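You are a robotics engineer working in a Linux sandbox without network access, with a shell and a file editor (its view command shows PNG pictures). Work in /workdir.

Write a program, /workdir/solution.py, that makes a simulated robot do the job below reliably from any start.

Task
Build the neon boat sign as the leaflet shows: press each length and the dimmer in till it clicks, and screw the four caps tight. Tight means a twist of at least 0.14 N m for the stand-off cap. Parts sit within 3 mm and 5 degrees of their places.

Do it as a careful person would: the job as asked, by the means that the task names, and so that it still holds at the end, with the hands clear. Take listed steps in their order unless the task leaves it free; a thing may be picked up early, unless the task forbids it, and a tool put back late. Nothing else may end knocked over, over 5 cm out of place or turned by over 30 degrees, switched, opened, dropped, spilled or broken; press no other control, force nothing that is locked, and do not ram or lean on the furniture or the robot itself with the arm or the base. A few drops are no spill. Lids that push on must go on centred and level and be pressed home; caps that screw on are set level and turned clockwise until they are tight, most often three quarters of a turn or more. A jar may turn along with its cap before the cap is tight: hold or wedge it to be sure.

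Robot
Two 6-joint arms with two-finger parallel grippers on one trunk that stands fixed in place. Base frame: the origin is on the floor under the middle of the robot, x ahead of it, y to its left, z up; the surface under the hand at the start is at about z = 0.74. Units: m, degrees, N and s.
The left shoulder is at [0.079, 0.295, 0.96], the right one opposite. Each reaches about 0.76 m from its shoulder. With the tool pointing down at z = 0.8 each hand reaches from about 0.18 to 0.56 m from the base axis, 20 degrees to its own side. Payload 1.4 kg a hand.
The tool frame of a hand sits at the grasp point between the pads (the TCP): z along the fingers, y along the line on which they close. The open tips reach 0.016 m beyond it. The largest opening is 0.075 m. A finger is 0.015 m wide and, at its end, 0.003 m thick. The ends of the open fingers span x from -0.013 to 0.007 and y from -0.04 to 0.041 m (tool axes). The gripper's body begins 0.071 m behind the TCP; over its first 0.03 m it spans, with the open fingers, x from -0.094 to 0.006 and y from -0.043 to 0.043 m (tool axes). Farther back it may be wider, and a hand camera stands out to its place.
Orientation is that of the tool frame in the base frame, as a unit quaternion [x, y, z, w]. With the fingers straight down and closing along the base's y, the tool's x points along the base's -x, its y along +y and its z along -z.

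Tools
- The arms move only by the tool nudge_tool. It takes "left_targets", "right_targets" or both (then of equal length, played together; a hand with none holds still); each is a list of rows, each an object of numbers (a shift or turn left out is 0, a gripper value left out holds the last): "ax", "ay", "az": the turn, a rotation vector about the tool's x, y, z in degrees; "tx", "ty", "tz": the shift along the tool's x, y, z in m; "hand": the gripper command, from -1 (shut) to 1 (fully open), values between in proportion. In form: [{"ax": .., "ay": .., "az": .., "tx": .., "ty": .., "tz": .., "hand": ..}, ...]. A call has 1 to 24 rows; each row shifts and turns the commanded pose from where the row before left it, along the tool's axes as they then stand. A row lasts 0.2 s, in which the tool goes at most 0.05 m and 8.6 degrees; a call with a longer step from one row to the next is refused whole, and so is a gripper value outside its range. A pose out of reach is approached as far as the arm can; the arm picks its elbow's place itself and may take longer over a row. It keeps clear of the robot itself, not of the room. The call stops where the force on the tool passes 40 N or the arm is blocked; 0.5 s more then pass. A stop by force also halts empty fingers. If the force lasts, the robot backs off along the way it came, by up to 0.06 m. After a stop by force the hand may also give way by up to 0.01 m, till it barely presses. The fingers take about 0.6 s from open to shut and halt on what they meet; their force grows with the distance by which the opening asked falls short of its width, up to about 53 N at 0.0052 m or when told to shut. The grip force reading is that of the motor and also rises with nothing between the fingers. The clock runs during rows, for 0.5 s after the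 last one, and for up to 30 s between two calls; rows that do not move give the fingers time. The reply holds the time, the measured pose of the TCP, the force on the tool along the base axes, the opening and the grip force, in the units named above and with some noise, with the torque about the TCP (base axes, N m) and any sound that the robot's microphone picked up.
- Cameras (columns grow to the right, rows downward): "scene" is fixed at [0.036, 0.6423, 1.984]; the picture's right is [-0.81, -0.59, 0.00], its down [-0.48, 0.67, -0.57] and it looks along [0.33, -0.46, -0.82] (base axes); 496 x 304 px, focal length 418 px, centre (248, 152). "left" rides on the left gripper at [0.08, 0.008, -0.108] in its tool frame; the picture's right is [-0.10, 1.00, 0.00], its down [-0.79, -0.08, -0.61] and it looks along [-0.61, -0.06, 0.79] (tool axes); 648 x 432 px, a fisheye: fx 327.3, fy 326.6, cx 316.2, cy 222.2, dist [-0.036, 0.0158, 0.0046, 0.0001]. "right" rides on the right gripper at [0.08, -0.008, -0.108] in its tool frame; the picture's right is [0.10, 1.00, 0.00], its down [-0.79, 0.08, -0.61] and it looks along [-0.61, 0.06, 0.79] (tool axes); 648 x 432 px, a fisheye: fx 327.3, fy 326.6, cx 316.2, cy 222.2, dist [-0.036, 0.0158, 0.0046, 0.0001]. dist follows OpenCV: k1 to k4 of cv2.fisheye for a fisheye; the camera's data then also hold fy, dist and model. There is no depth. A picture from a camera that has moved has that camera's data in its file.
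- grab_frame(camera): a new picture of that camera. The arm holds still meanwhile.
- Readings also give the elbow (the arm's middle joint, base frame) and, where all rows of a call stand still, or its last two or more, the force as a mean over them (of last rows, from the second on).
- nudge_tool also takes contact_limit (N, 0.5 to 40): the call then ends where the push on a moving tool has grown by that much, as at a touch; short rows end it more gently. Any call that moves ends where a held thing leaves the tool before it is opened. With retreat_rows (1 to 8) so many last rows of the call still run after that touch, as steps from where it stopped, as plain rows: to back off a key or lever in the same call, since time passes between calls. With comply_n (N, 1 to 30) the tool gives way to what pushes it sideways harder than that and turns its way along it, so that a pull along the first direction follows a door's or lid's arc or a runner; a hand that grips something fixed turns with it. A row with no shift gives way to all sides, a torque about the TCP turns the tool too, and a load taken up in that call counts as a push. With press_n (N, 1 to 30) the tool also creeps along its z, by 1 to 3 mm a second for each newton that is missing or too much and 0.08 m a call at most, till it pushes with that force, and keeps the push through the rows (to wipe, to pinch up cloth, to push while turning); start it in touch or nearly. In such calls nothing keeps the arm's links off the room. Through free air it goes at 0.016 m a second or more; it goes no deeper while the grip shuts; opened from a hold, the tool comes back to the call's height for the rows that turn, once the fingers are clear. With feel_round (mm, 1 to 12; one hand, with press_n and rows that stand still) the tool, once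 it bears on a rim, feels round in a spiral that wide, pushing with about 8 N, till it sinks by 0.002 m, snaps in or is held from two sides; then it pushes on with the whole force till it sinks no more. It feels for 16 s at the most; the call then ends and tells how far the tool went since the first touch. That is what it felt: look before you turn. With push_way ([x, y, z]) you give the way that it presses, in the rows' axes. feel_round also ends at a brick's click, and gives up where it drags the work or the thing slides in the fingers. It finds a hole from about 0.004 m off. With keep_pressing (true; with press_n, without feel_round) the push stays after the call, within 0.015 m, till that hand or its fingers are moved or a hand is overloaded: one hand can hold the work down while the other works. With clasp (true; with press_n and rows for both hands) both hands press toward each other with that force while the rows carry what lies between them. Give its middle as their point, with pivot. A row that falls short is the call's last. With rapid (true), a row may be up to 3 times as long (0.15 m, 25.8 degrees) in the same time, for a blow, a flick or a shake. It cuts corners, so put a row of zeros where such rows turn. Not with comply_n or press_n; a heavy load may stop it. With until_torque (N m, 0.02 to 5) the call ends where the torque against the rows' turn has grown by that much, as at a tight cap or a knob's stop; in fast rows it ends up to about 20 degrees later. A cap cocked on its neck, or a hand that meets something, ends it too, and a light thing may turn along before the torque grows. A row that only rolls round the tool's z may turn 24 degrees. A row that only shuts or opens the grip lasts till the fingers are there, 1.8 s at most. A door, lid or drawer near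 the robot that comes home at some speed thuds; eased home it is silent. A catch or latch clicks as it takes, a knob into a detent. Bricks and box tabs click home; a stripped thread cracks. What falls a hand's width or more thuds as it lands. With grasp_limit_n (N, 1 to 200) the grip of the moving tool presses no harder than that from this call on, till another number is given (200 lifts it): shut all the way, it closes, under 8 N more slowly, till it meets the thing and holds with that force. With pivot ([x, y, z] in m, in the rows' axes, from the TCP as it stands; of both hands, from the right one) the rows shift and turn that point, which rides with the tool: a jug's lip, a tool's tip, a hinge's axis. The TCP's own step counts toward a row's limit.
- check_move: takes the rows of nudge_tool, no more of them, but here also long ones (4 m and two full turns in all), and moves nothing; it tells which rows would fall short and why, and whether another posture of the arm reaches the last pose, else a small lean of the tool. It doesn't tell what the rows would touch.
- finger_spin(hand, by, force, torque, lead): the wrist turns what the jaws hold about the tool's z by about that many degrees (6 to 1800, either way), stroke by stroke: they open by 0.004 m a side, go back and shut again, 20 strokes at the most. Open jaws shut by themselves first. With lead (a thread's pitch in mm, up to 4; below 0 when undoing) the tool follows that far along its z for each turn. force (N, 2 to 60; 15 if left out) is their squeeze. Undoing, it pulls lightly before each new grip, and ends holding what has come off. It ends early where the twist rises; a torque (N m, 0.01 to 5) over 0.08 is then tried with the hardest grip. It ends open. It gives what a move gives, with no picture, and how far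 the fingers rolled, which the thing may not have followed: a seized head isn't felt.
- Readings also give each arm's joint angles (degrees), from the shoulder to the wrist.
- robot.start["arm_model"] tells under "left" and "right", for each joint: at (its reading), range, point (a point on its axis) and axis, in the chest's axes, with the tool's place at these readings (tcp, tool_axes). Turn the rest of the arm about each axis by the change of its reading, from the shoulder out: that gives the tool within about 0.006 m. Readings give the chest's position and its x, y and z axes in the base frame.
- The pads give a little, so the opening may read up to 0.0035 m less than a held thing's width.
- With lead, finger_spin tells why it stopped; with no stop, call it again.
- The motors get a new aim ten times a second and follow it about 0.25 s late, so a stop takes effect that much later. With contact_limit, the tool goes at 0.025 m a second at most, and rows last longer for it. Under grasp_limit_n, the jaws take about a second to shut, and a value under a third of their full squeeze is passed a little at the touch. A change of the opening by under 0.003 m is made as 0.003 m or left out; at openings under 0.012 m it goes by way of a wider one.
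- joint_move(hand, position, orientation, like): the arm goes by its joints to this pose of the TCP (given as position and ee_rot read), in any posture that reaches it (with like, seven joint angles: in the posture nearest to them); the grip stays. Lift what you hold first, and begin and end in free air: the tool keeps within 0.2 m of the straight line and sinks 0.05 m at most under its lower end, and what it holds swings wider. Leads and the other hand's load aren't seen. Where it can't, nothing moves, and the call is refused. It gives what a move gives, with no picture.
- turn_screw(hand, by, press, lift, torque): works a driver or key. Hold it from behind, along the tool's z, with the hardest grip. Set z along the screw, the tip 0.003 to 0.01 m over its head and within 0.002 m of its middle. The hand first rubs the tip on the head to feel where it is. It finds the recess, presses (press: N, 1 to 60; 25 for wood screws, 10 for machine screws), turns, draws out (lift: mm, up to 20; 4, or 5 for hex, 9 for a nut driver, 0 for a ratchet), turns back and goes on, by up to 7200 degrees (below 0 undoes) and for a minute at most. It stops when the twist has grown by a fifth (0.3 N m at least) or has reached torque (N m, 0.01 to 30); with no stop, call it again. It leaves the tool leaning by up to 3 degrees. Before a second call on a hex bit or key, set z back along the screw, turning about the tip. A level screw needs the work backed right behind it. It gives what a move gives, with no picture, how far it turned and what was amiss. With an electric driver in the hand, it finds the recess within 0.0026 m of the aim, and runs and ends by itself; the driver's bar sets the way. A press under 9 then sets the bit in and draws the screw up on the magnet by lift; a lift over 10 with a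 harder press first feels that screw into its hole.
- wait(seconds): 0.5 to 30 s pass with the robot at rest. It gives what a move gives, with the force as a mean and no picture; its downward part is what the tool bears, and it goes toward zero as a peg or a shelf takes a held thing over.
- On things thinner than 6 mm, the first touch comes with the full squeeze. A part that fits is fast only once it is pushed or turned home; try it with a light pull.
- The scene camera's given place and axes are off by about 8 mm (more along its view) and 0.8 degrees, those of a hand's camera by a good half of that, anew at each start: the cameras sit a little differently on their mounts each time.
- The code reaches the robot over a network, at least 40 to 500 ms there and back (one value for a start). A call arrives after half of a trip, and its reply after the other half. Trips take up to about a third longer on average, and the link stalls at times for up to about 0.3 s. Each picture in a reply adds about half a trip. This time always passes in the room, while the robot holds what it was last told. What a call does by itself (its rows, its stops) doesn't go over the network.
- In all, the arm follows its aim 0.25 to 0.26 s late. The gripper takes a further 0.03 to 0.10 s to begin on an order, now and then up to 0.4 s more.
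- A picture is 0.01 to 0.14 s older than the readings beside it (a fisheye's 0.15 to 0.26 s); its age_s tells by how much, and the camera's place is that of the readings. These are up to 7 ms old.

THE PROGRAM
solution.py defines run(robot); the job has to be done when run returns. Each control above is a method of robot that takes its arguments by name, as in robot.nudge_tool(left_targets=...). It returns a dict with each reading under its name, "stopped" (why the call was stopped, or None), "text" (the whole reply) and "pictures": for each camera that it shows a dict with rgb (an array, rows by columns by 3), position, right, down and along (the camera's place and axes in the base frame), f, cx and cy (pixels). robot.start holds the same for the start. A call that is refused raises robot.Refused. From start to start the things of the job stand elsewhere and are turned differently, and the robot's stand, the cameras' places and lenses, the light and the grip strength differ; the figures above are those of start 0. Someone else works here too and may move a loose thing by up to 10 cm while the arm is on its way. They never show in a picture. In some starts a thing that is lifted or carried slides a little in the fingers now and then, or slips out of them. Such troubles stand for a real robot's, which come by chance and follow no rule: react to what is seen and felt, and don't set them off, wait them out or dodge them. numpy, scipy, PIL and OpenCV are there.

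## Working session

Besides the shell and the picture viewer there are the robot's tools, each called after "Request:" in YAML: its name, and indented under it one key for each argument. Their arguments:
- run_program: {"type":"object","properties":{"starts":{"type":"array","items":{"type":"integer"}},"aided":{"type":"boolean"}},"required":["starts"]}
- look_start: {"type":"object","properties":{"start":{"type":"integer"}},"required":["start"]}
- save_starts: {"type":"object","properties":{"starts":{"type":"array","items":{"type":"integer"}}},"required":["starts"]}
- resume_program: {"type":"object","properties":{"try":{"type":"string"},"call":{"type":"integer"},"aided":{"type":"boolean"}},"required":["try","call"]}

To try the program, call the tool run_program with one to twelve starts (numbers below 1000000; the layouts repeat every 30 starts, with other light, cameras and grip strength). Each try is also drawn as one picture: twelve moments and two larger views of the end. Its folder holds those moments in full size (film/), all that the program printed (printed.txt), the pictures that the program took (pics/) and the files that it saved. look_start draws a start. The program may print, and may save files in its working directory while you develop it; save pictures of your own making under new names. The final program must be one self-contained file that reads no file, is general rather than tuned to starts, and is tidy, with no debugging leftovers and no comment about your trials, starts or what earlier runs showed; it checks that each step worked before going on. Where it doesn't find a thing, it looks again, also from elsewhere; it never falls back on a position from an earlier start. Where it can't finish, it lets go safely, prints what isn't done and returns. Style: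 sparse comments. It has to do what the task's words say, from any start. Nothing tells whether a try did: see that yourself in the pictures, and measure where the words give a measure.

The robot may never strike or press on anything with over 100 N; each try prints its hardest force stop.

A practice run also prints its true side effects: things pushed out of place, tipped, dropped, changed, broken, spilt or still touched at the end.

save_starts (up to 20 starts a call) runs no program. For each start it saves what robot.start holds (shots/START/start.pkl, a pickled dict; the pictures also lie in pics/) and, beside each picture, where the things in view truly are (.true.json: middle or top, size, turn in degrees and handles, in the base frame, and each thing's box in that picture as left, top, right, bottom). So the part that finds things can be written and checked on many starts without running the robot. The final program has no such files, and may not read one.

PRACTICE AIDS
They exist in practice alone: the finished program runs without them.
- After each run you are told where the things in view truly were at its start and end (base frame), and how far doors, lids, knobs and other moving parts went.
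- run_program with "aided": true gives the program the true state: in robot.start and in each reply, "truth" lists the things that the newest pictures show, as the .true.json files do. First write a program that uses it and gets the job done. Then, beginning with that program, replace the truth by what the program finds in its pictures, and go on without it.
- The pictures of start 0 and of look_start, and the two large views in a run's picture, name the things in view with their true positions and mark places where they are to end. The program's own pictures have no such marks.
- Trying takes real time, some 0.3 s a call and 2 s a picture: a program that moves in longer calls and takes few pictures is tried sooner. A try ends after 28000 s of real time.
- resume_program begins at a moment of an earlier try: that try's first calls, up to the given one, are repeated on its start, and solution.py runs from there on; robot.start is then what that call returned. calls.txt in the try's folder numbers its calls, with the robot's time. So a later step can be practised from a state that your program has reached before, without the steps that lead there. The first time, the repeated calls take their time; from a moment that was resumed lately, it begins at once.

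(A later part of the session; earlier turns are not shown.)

View /workdir/runs/004_start0/film.png

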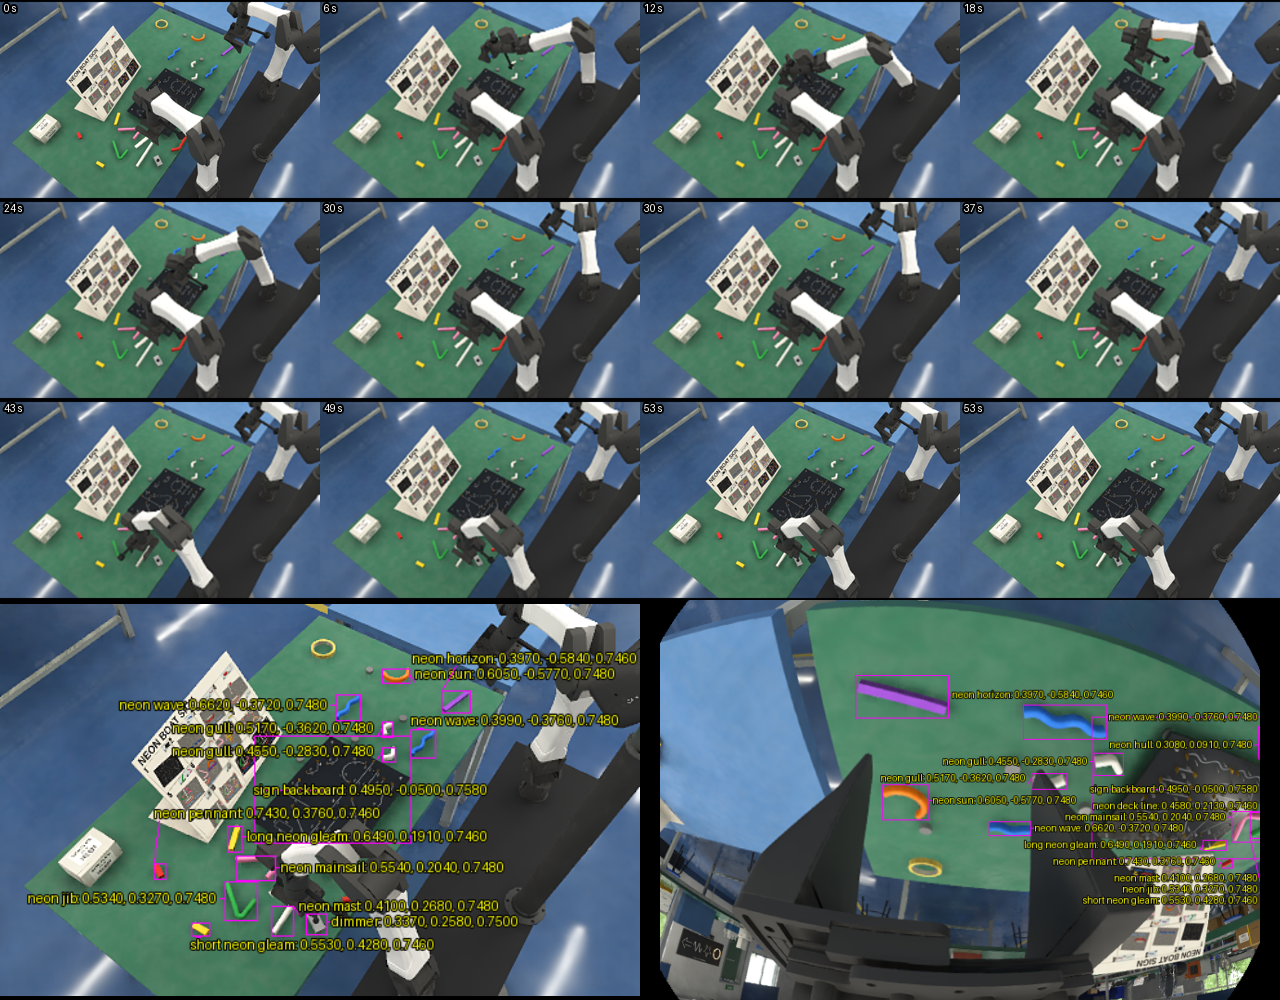

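```bash
cd /workdir; cat > tmp/rot.py <<'E'
import sys,cv2,numpy as np
out,cols,scale=sys.argv[1],int(sys.argv[2]),float(sys.argv[3])
ims=[cv2.resize(cv2.imread(f)[::-1,::-1],None,fx=scale,fy=scale,interpolation=cv2.INTER_CUBIC) for f in sys.argv[4:]]
for i,f in zip(ims,sys.argv[4:]): cv2.putText(i,f.split('/')[-1],(5,20),0,.6,(0,255,255),2)
h,w=ims[0].shape[:2];rows=(len(ims)+cols-1)//cols
M=np.zeros((rows*h,cols*w,3),np.uint8)
for k,i in enumerate(ims): M[k//cols*h:k//cols*h+h,k%cols*w:k%cols*w+w]=i
cv2.imwrite(out,M)
E
p=runs/004_start0/pics; python3 tmp/rot.py tmp/a.png 2 1.4 $p/{004,007,009,011,014,016}_right.png
```

```text
(no output)
```

View /workdir/tmp/a.png

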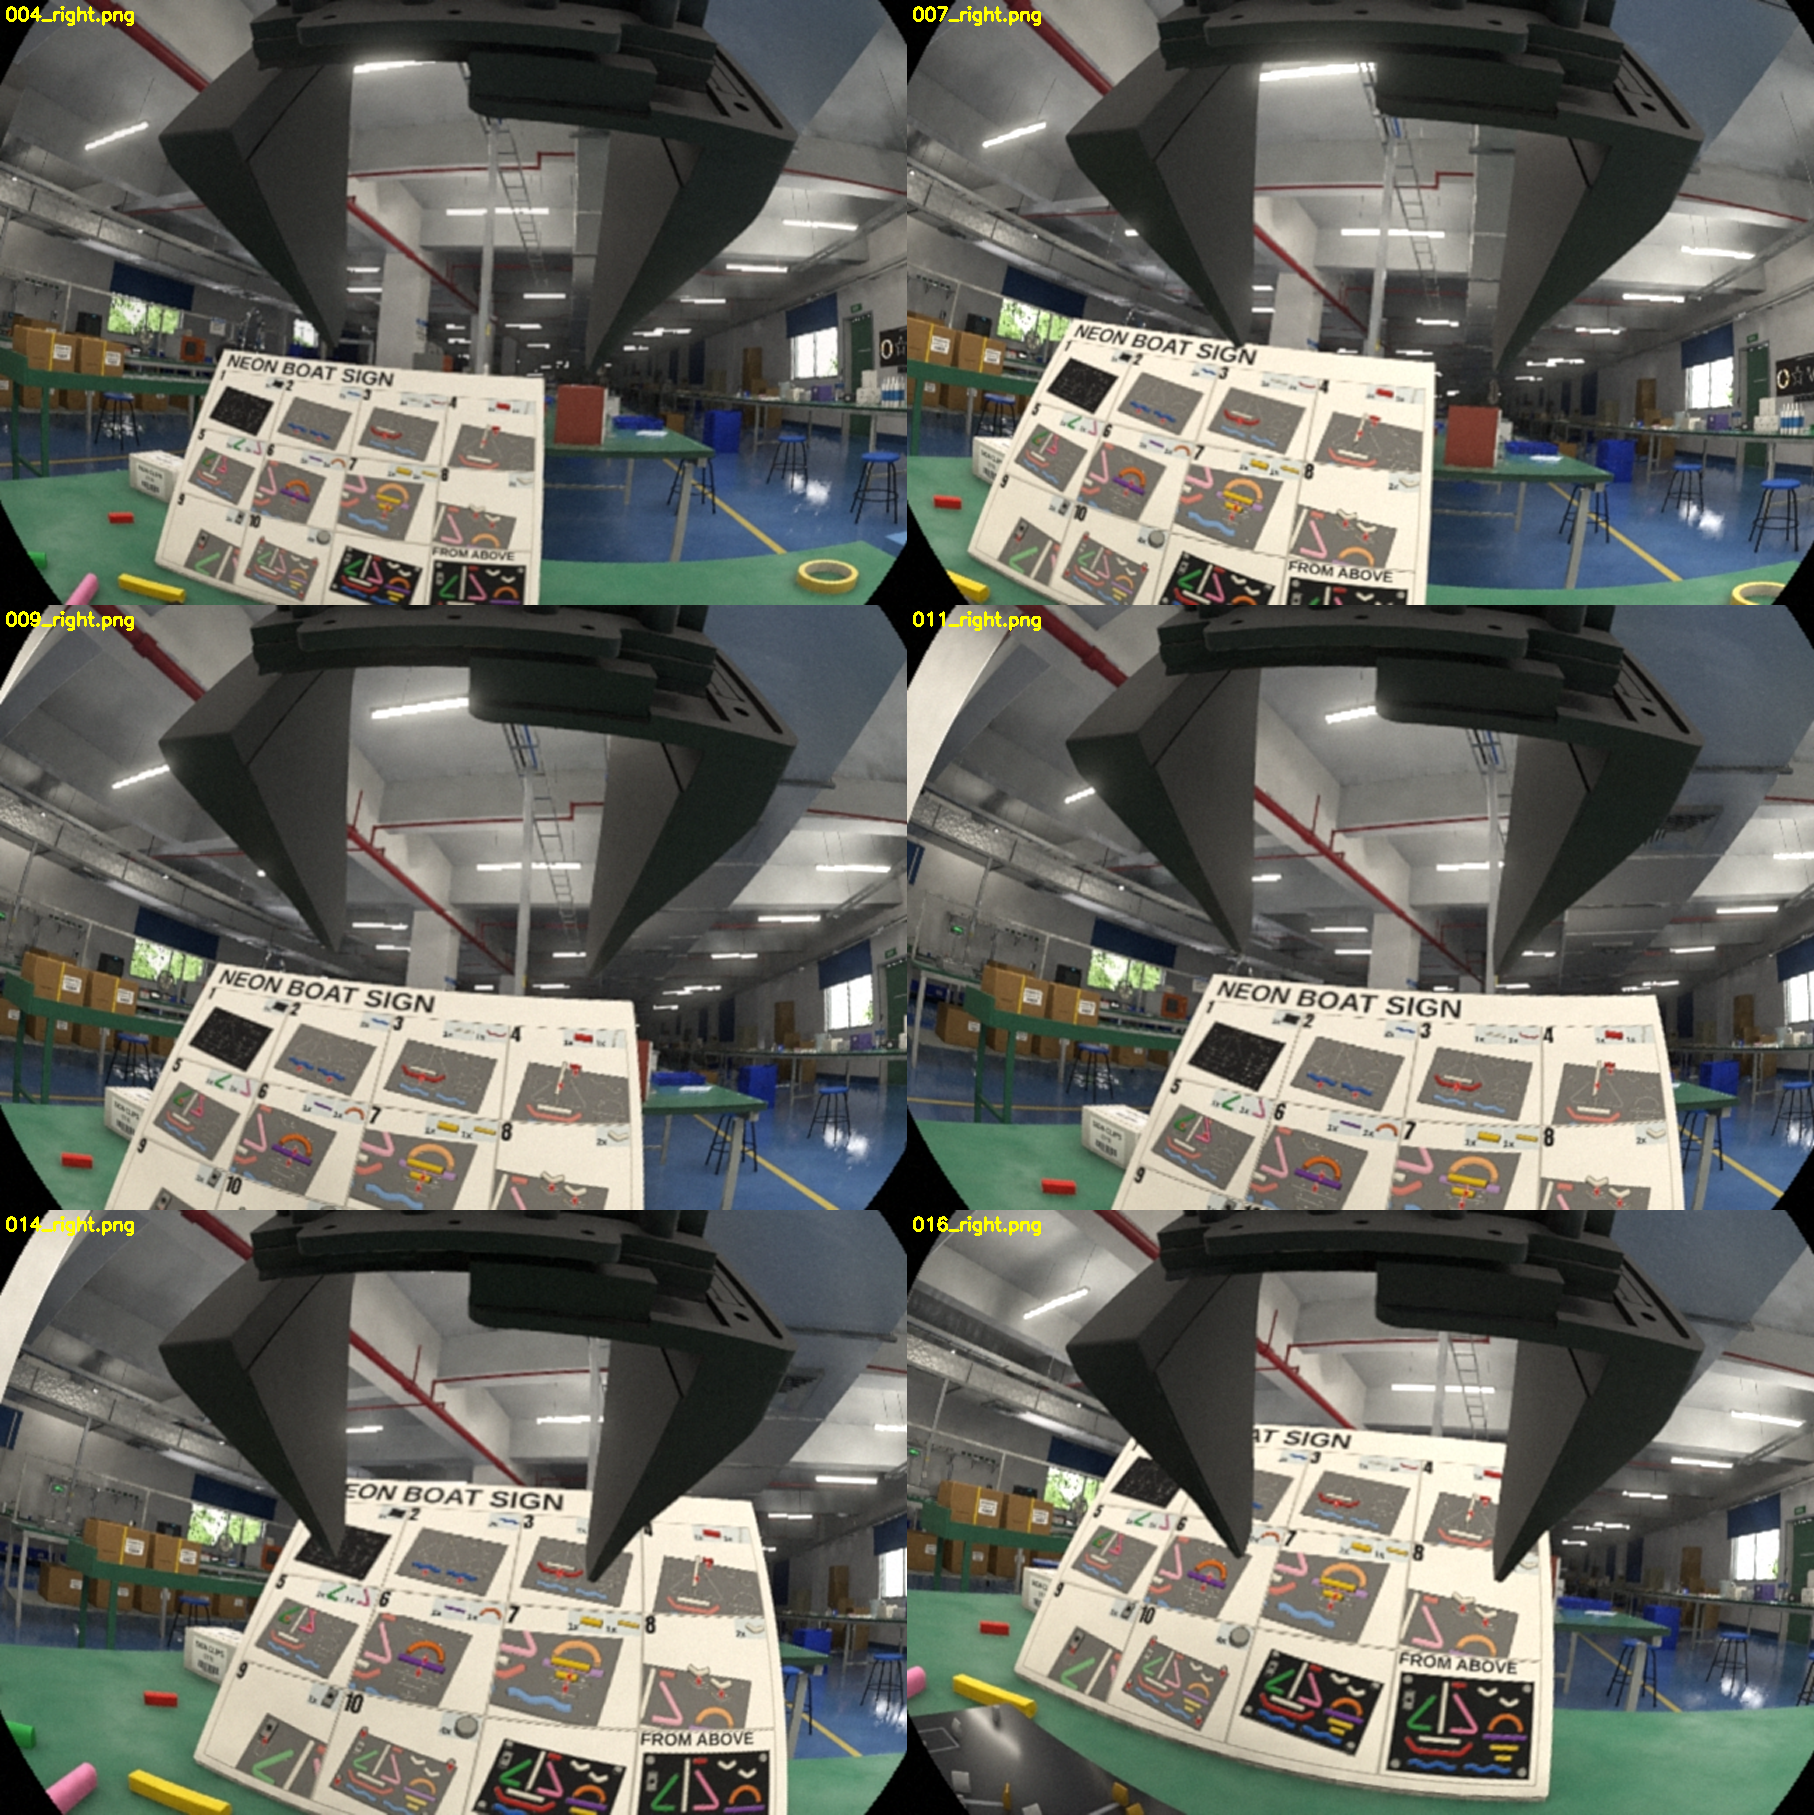

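```bash
cd /workdir; p=runs/004_start0/pics; python3 tmp/rot.py tmp/a.png 2 1.5 $p/{018,023,025,030}_right.png; python3 tmp/rot.py tmp/b.png 2 1.5 $p/{039,042,044,047,049}_left.png $p/033_right.png; python3 -c "
import cv2
a=cv2.imread('$p/016_right.png')[::-1,::-1][150:432,60:480]
cv2.imwrite('tmp/c.png',cv2.resize(a,None,fx=4,fy=4,interpolation=cv2.INTER_CUBIC))"
```

```text
(no output)
```

View /workdir/tmp/a.png

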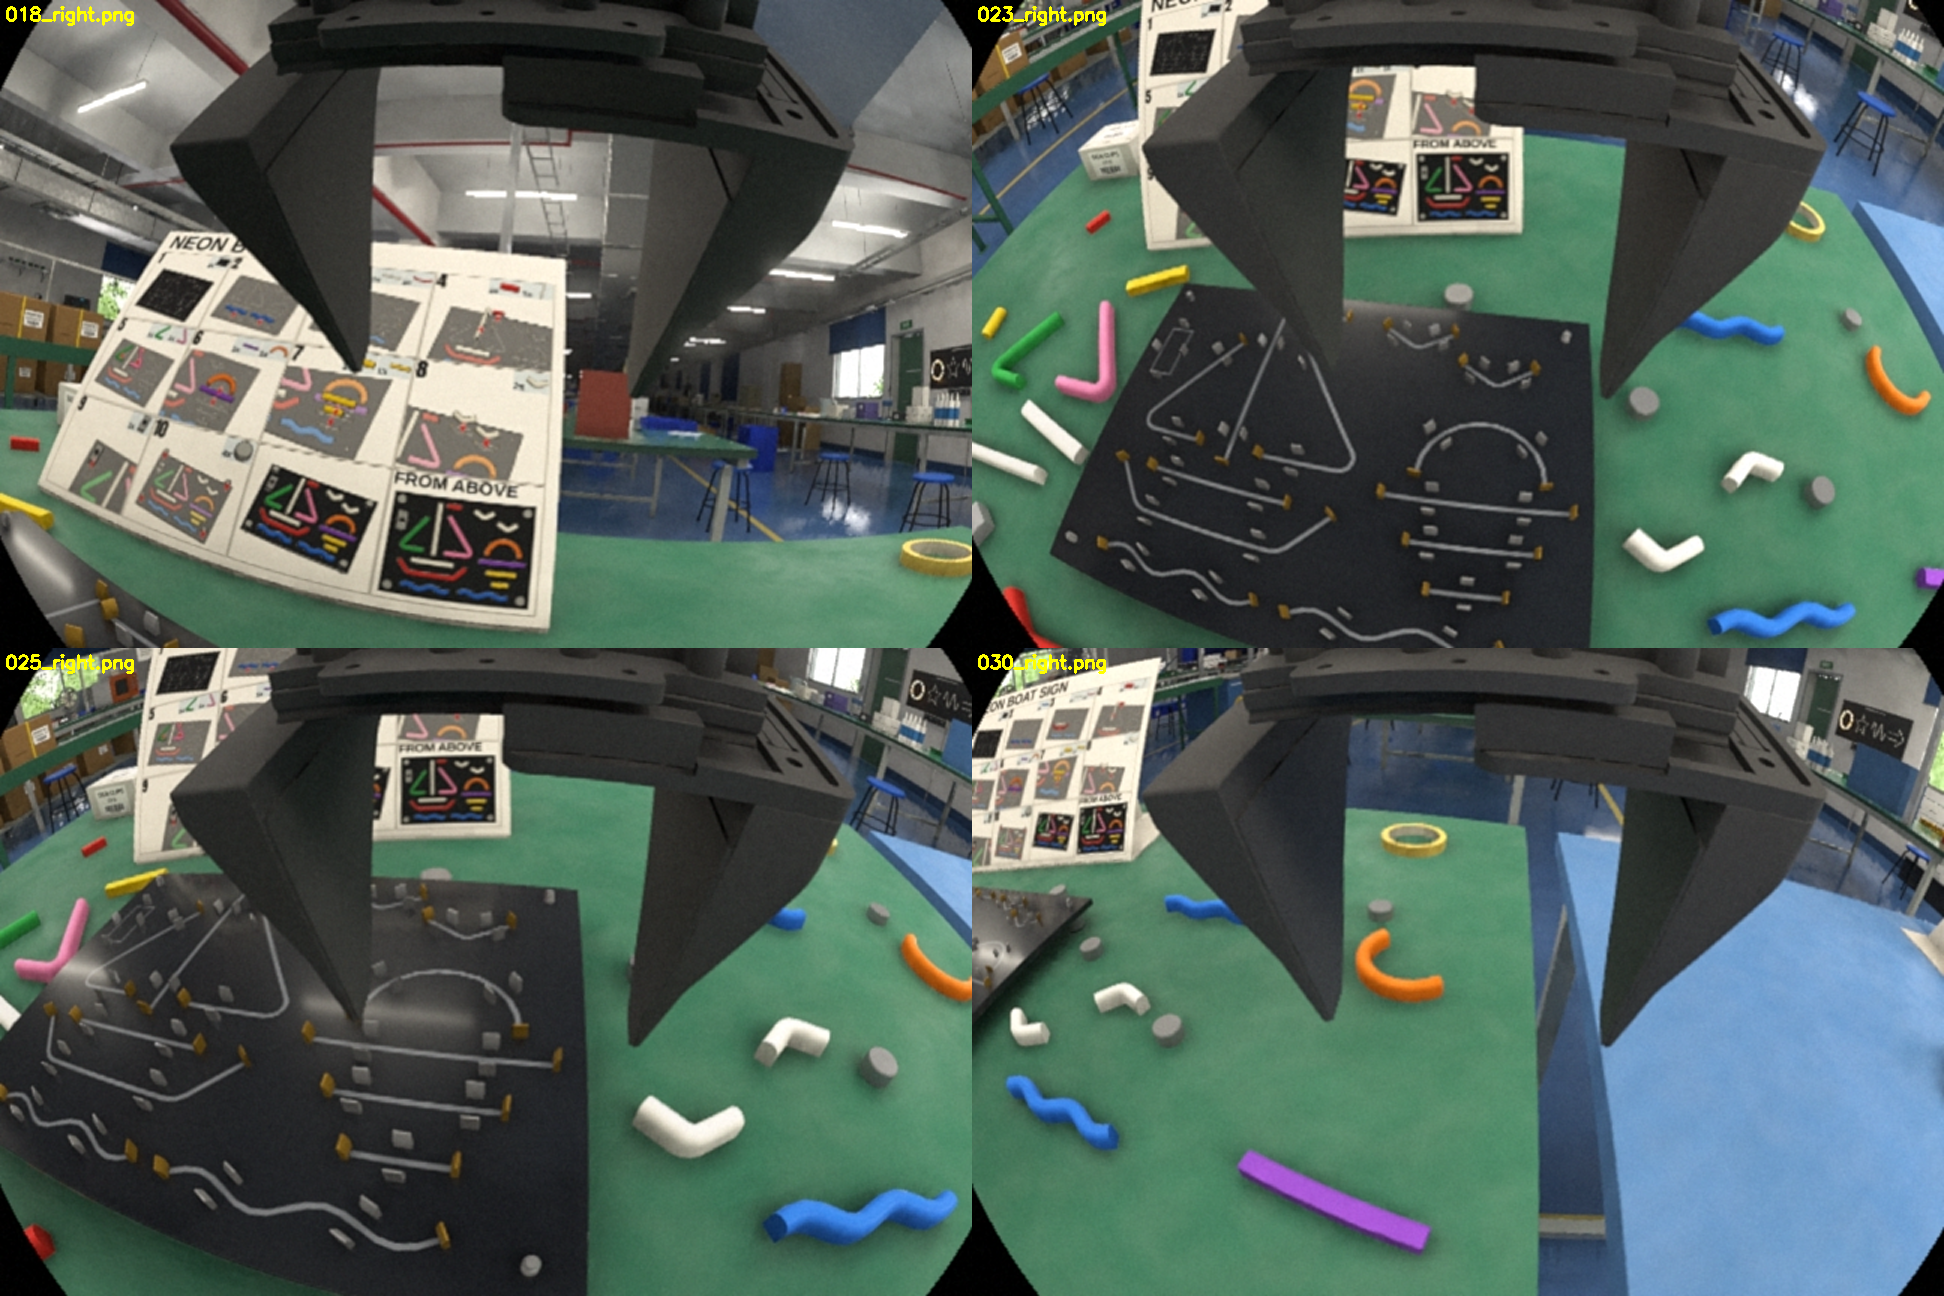

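View /workdir/tmp/b.png

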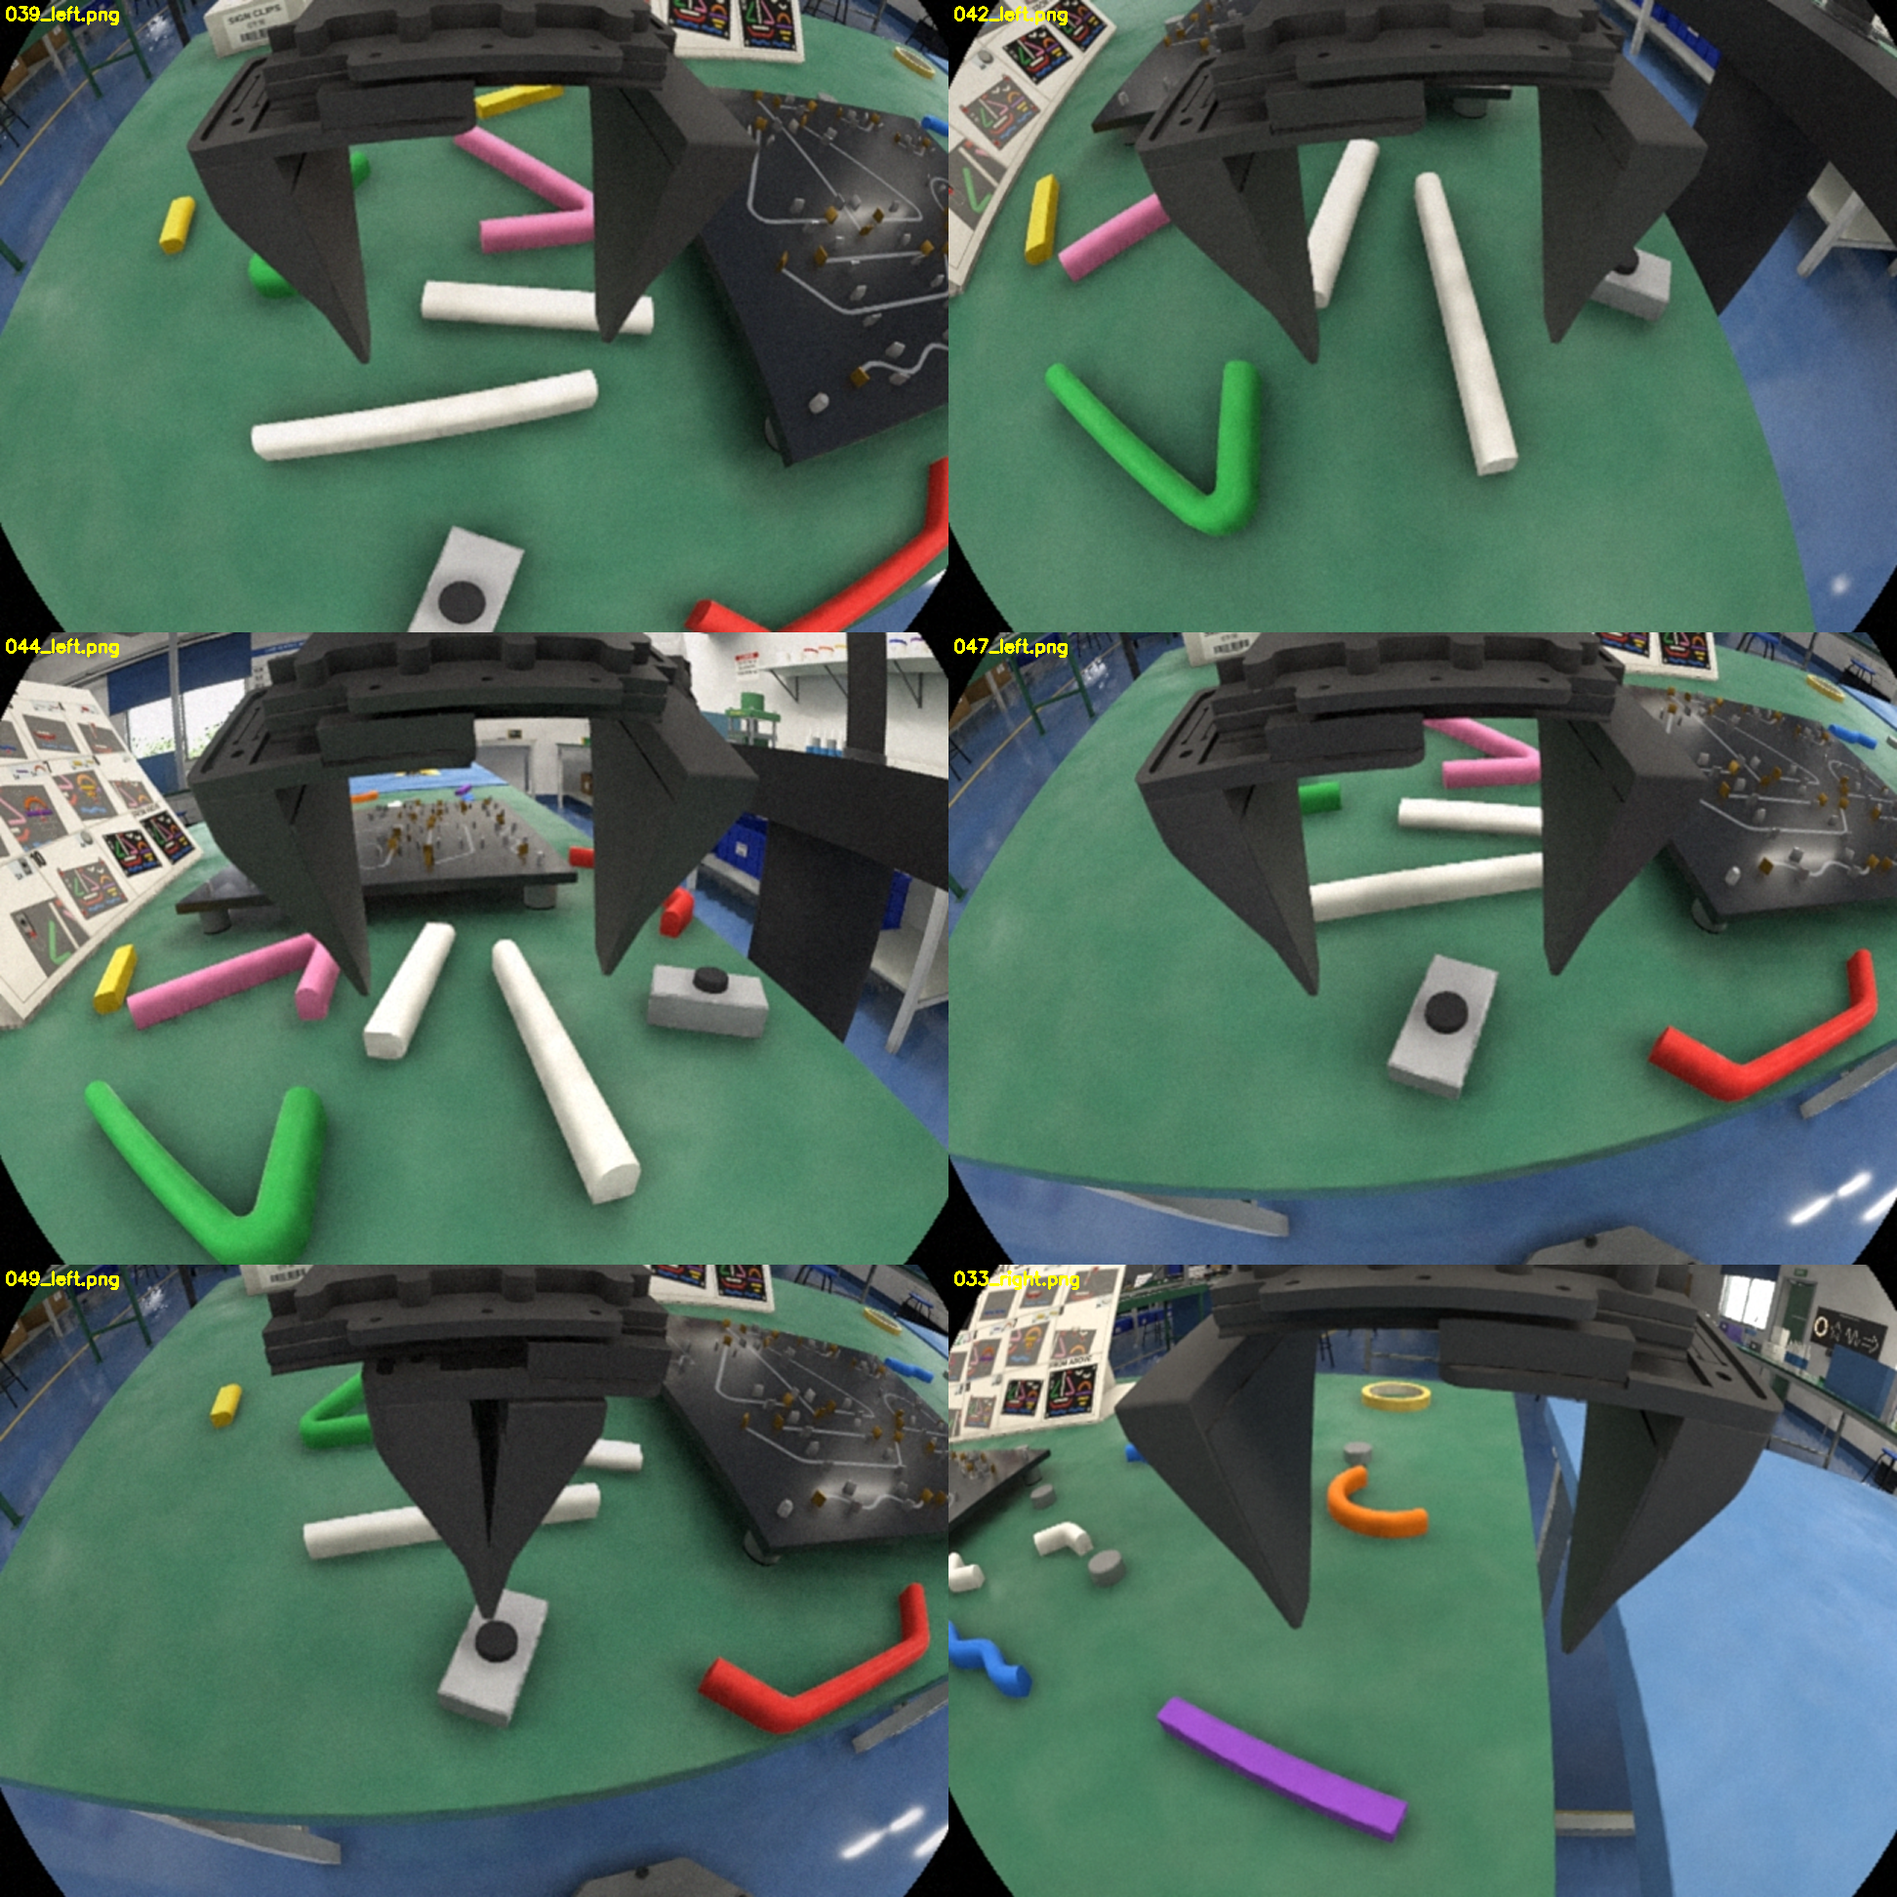

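View /workdir/tmp/c.png

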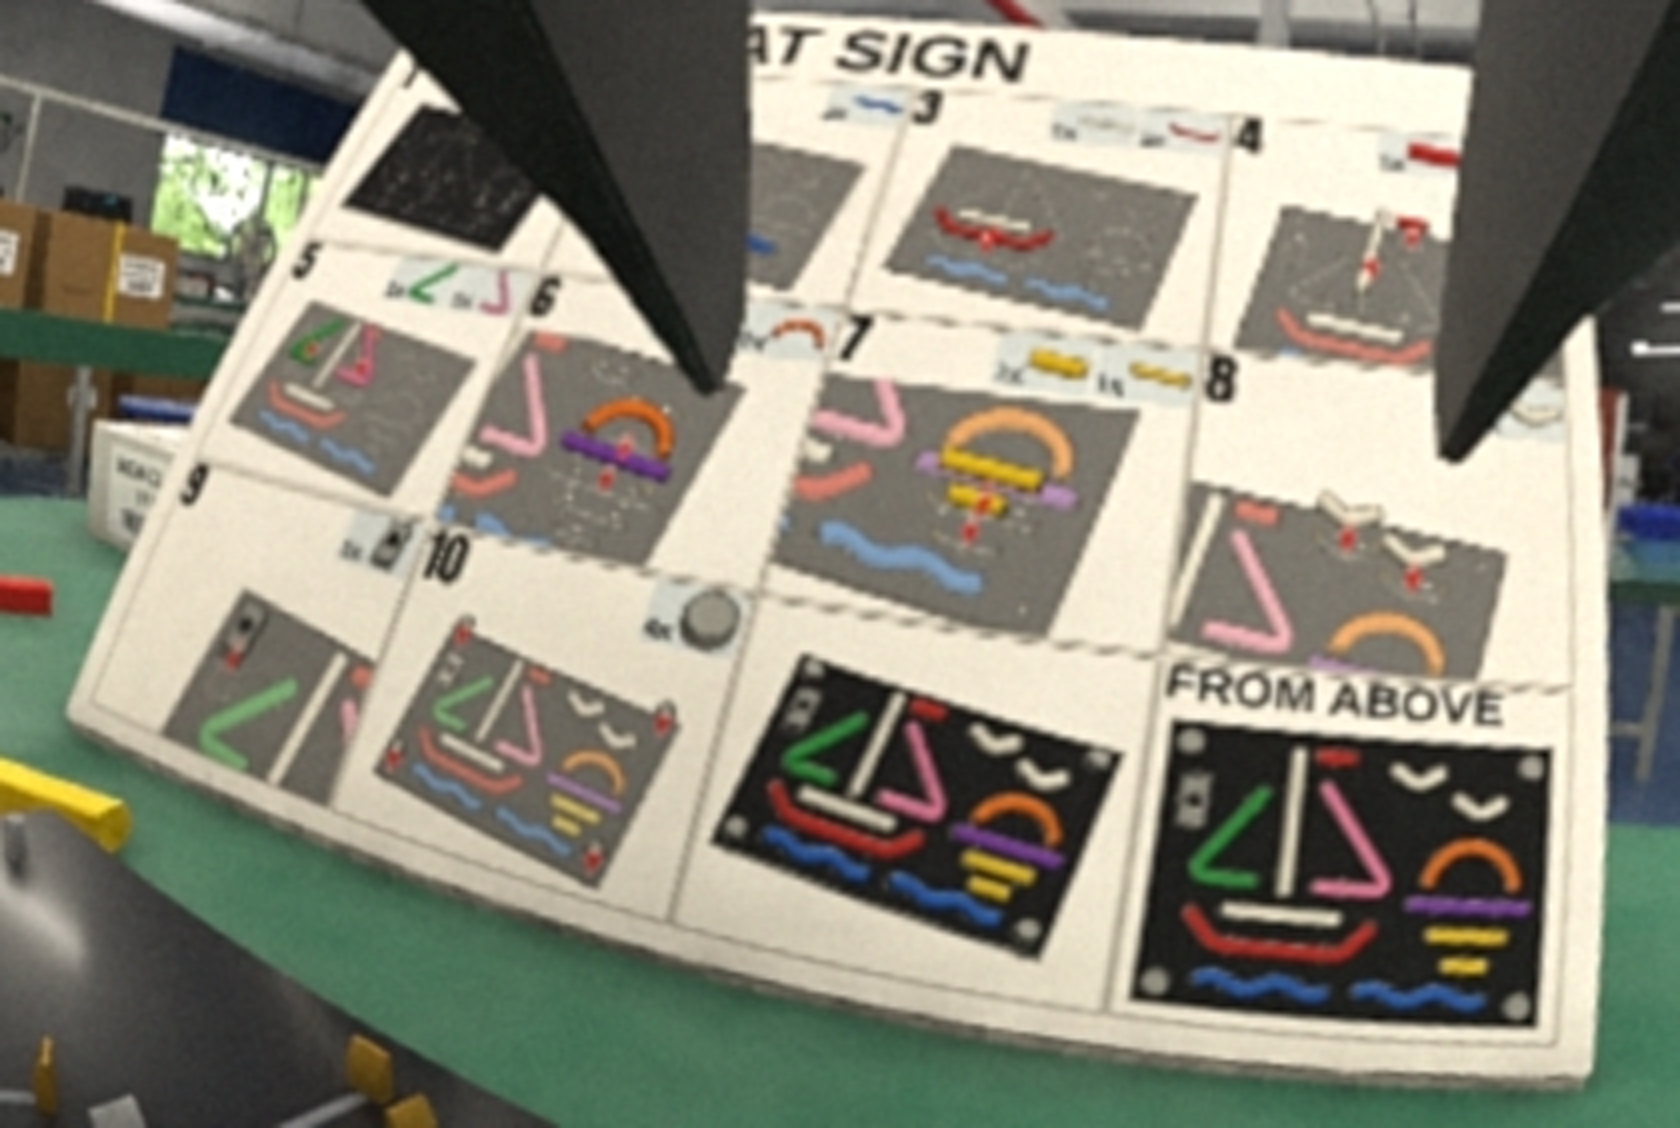

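```bash
cd /workdir
cat > dev/base1.py <<'E'
import numpy as np, cv2, pickle, time
from scipy.spatial.transform import Rotation as Rot
np.set_printoptions(precision=4,suppress=True,linewidth=200)
def T(R,p):
    M=np.eye(4);M[:3,:3]=R;M[:3,3]=p;return M
def rv(v): return Rot.from_rotvec(v).as_matrix()
def rx(a): return rv([np.radians(a),0,0])
def ry(a): return rv([0,np.radians(a),0])
def rz(a): return rv([0,0,np.radians(a)])
DOWN=np.diag([-1.,1,-1])
SIDE={'left':1,'right':-1}
R0=np.array([[0,0,1.],[0,1,0],[-1,0,0]])
def fk(hand,q):
    M=T(rz(q[0]),[0.06,0.3*SIDE[hand],0.96])@T(ry(q[1]),[0.02,0,0])@T(ry(q[2]),[0,0,0.264])@T(ry(q[3]),[0.245,0,0.06])@T(rz(q[4]),[0.0741,0,0])@T(rx(q[5]),[0,0,0])
    return M@T(R0,[0.1663,0,-0.044])
def ik(hand,M):
    R=M[:3,:3];W=M[:3,3]-0.1663*R[:,2]-0.044*R[:,0]-np.array([0.06,0.3*SIDE[hand],0.96])
    q1=np.arctan2(W[1],W[0]);r=np.hypot(W[0],W[1])-0.02
    A=rv([0,0,-q1])@R
    q5=np.arcsin(np.clip(A[1,2],-1,1));pitch=np.arctan2(-A[2,2],A[0,2])
    B=rv([0,0,-q5])@rv([0,-pitch,0])@A
    q6=np.arctan2(B[2,1],B[1,1])
    u=r-0.0741*np.cos(pitch);v=W[2]+0.0741*np.sin(pitch)
    a,b=0.264,np.hypot(0.245,0.06);d=np.hypot(u,v)
    if d>a+b: return None
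    q2=np.arctan2(u,v)-np.arccos((a*a+d*d-b*b)/(2*a*d))
    q3=np.pi/2-np.arccos((a*a+b*b-d*d)/(2*a*b))+np.arctan2(0.06,0.245)
    return np.degrees([q1,q2,q3,pitch-q2-q3,q5,q6])
def qread(hand,rep):
    j=rep[hand+'_joint angles'];s=SIDE[hand]
    return np.array([-s*j[0],j[1],j[3]-90,j[4],s*(j[5]-90),-s*j[6]])
def ok(q): return q is not None and -68<q[2]<75 and abs(q[3])<84 and abs(q[4])<80 and abs(q[5])<113 and -80<q[1]<110
LOG=[]
class Arm:
    def __init__(s,robot,hand):
        s.r=robot;s.h=hand;s.last=robot.start;s.cmd=s.meas()
    def meas(s,rep=None):
        rep=rep or s.last
        return T(Rot.from_quat(rep[s.h+'_ee_rot']).as_matrix(),rep[s.h+'_position'])
    def rows(s,poses,hand=None):
        out=[];cur=s.cmd
        for nx in poses:
            t=cur[:3,:3].T@(nx[:3,3]-cur[:3,3]);a=np.degrees(Rot.from_matrix(cur[:3,:3].T@nx[:3,:3]).as_rotvec())
            row={k:float(v) for k,v in zip(('tx','ty','tz','ax','ay','az'),(*t,*a))}
            if hand is not None: row['hand']=hand
            out.append(row);cur=nx
        return out
    def play(s,poses,hand=None,tag='',**kw):
        rows=s.rows(poses,hand)
        for i in range(0,len(rows),24):
            s.last=s.r.nudge_tool(**{s.h+'_targets':rows[i:i+24]},**kw)
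        s.cmd=poses[-1].copy()
        LOG.append(dict(tag=tag,hand=s.h,cmd=s.cmd,rep={k:v for k,v in s.last.items() if k!='pictures'}))
        return s.last
    def line(s,goal,step=0.04,turn=8.0,minrows=1):
        d=np.linalg.norm(goal[:3,3]-s.cmd[:3,3]);w=Rot.from_matrix(s.cmd[:3,:3].T@goal[:3,:3]).as_rotvec()
        n=int(max(minrows,np.ceil(d/step),np.ceil(np.degrees(np.linalg.norm(w))/turn)))
        return [T(s.cmd[:3,:3]@rv(w*i/n),s.cmd[:3,3]+(goal[:3,3]-s.cmd[:3,3])*i/n) for i in range(1,n+1)]
    def go(s,goal,step=0.04,turn=8.0,hand=None,minrows=1,**kw):
        return s.play(s.line(goal,step,turn,minrows),hand,**kw)
    def goq(s,q,hold=0,**kw):
        q0=ik(s.h,s.cmd);n=1
        while True:
            P=[fk(s.h,q0+(q-q0)*i/n) for i in range(n+1)]
            if all(np.linalg.norm(a[:3,3]-b[:3,3])<0.045 and Rot.from_matrix(a[:3,:3].T@b[:3,:3]).magnitude()<np.radians(8.3) for a,b in zip(P,P[1:])): break
            n+=1
        return s.play(P[1:]+[P[-1]]*hold,**kw)
    def look(s,cam=None,tag=''):
        rep=s.r.grab_frame(camera=cam or s.h)
        LOG.append(dict(tag=tag,hand=s.h,cmd=s.cmd,pic=rep['pictures'][cam or s.h],truth=rep.get('truth'),rep={k:v for k,v in s.last.items() if k!='pictures'}))
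        return rep
E
cat > tmp/t.py <<'E'
exec(open('dev/base1.py').read())
for s in (0,1):
  d=pickle.load(open(f'shots/{s}/start.pkl','rb'))
  for h in ('left','right'):
    M=T(Rot.from_quat(d[h+'_ee_rot']).as_matrix(),d[h+'_position'])
    q=ik(h,M);print(q,qread(h,d),abs(fk(h,q)-M).max())
E
python3 tmp/t.py
cat dev/base1.py > solution.py; cat >> solution.py <<'E'
def run(robot):
    t0=time.time()
    L=Arm(robot,'left');R=Arm(robot,'right')
    b=[t for t in robot.start['truth'] if t['name']=='sign backboard'][0] if isinstance(robot.start['truth'],list) else [t for t in robot.start['truth']['things'] if t['name']=='sign backboard'][0]
    c=np.array(b['centre'])
    rng=np.random.default_rng(1)
    for A in (L,R): A.goq(ik(A.h,T(rz(20*SIDE[A.h])@DOWN,[0.28,0.42*SIDE[A.h],0.95])))
    print(robot.check_move(left_targets=[dict(tx=-0.5)])['text'])
    for A in (L,R):
        home=ik(A.h,A.cmd)
        q0=ik(A.h,T(DOWN,[0.42,0.2*SIDE[A.h],0.86]))
        A.goq(q0,tag='stair')
        for k in list(range(1,9))+list(range(7,-9,-1))+list(range(-7,5)):
            A.goq(q0+0.6*k*np.array([1,1,-1,1,1,1]),tag='stair')
        print('stair',time.time()-t0)
        n=0
        while n<22:
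            p=c+np.array([rng.uniform(-.15,.08),rng.uniform(-.14,.14),rng.uniform(.06,.17)])
            az=np.degrees(np.arctan2(p[1]-.3*SIDE[A.h],p[0]-.06))
            M=T(rz(az)@ry(-rng.uniform(-10,35))@rx(rng.uniform(-25,25))@rz(rng.uniform(-100,100))@DOWN,p)
            q=ik(A.h,M)
            if not ok(q): continue
            cam=M@np.array([.08,0,-.108,1]);body=M@np.array([-.094,0,-.07,1])
            if cam[2]<0.87 or body[2]<0.84 or body[0]>c[0]+.13: continue
            d=M[:3,:3]@np.array([-.35,0,.93]);hit=cam[:3]+d*(0.765-cam[2])/d[2]
            if np.hypot(*(hit-c)[:2])>0.09: continue
            qa=ik(A.h,A.cmd)
            if min(fk(A.h,qa+(q-qa)*t)[2,3] for t in np.linspace(0,1,10))<0.81: continue
            A.goq(q,hold=2,tag='move');A.look(tag='board');n+=1
        print('pics',time.time()-t0)
        A.go(T(A.cmd[:3,:3],A.cmd[:3,3]+[-.03,0,.03]))
        A.goq(home)
    r=robot.joint_move(hand='left',position=[0.3,0.3,0.95],orientation=[0,1,0,0]);print(r['text'])
    pickle.dump(LOG,open('log.pkl','wb'))
E
```

```text
[-13.5432   9.6069   6.0226  73.5308   0.4333 -12.9671] [-13.5   9.6   6.   73.5   0.4 -12.9] 2.220446049250313e-16
[-25.9452   6.2057  10.7319  74.0963  -0.4941 -25.1386] [-25.9   6.2  10.8  74.1  -0.4 -25.2] 4.440892098500626e-16
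[-33.6174  20.4127  -8.1488  77.099    0.2827 -33.1574] [-33.6  20.3  -8.   77.1   0.2 -33.2] 4.440892098500626e-16
[-35.1346   5.4574  11.467   74.4882  -0.9791 -34.3204] [-35.2   5.5  11.4  74.5  -0.9 -34.3] 3.5214886562329184e-16
```

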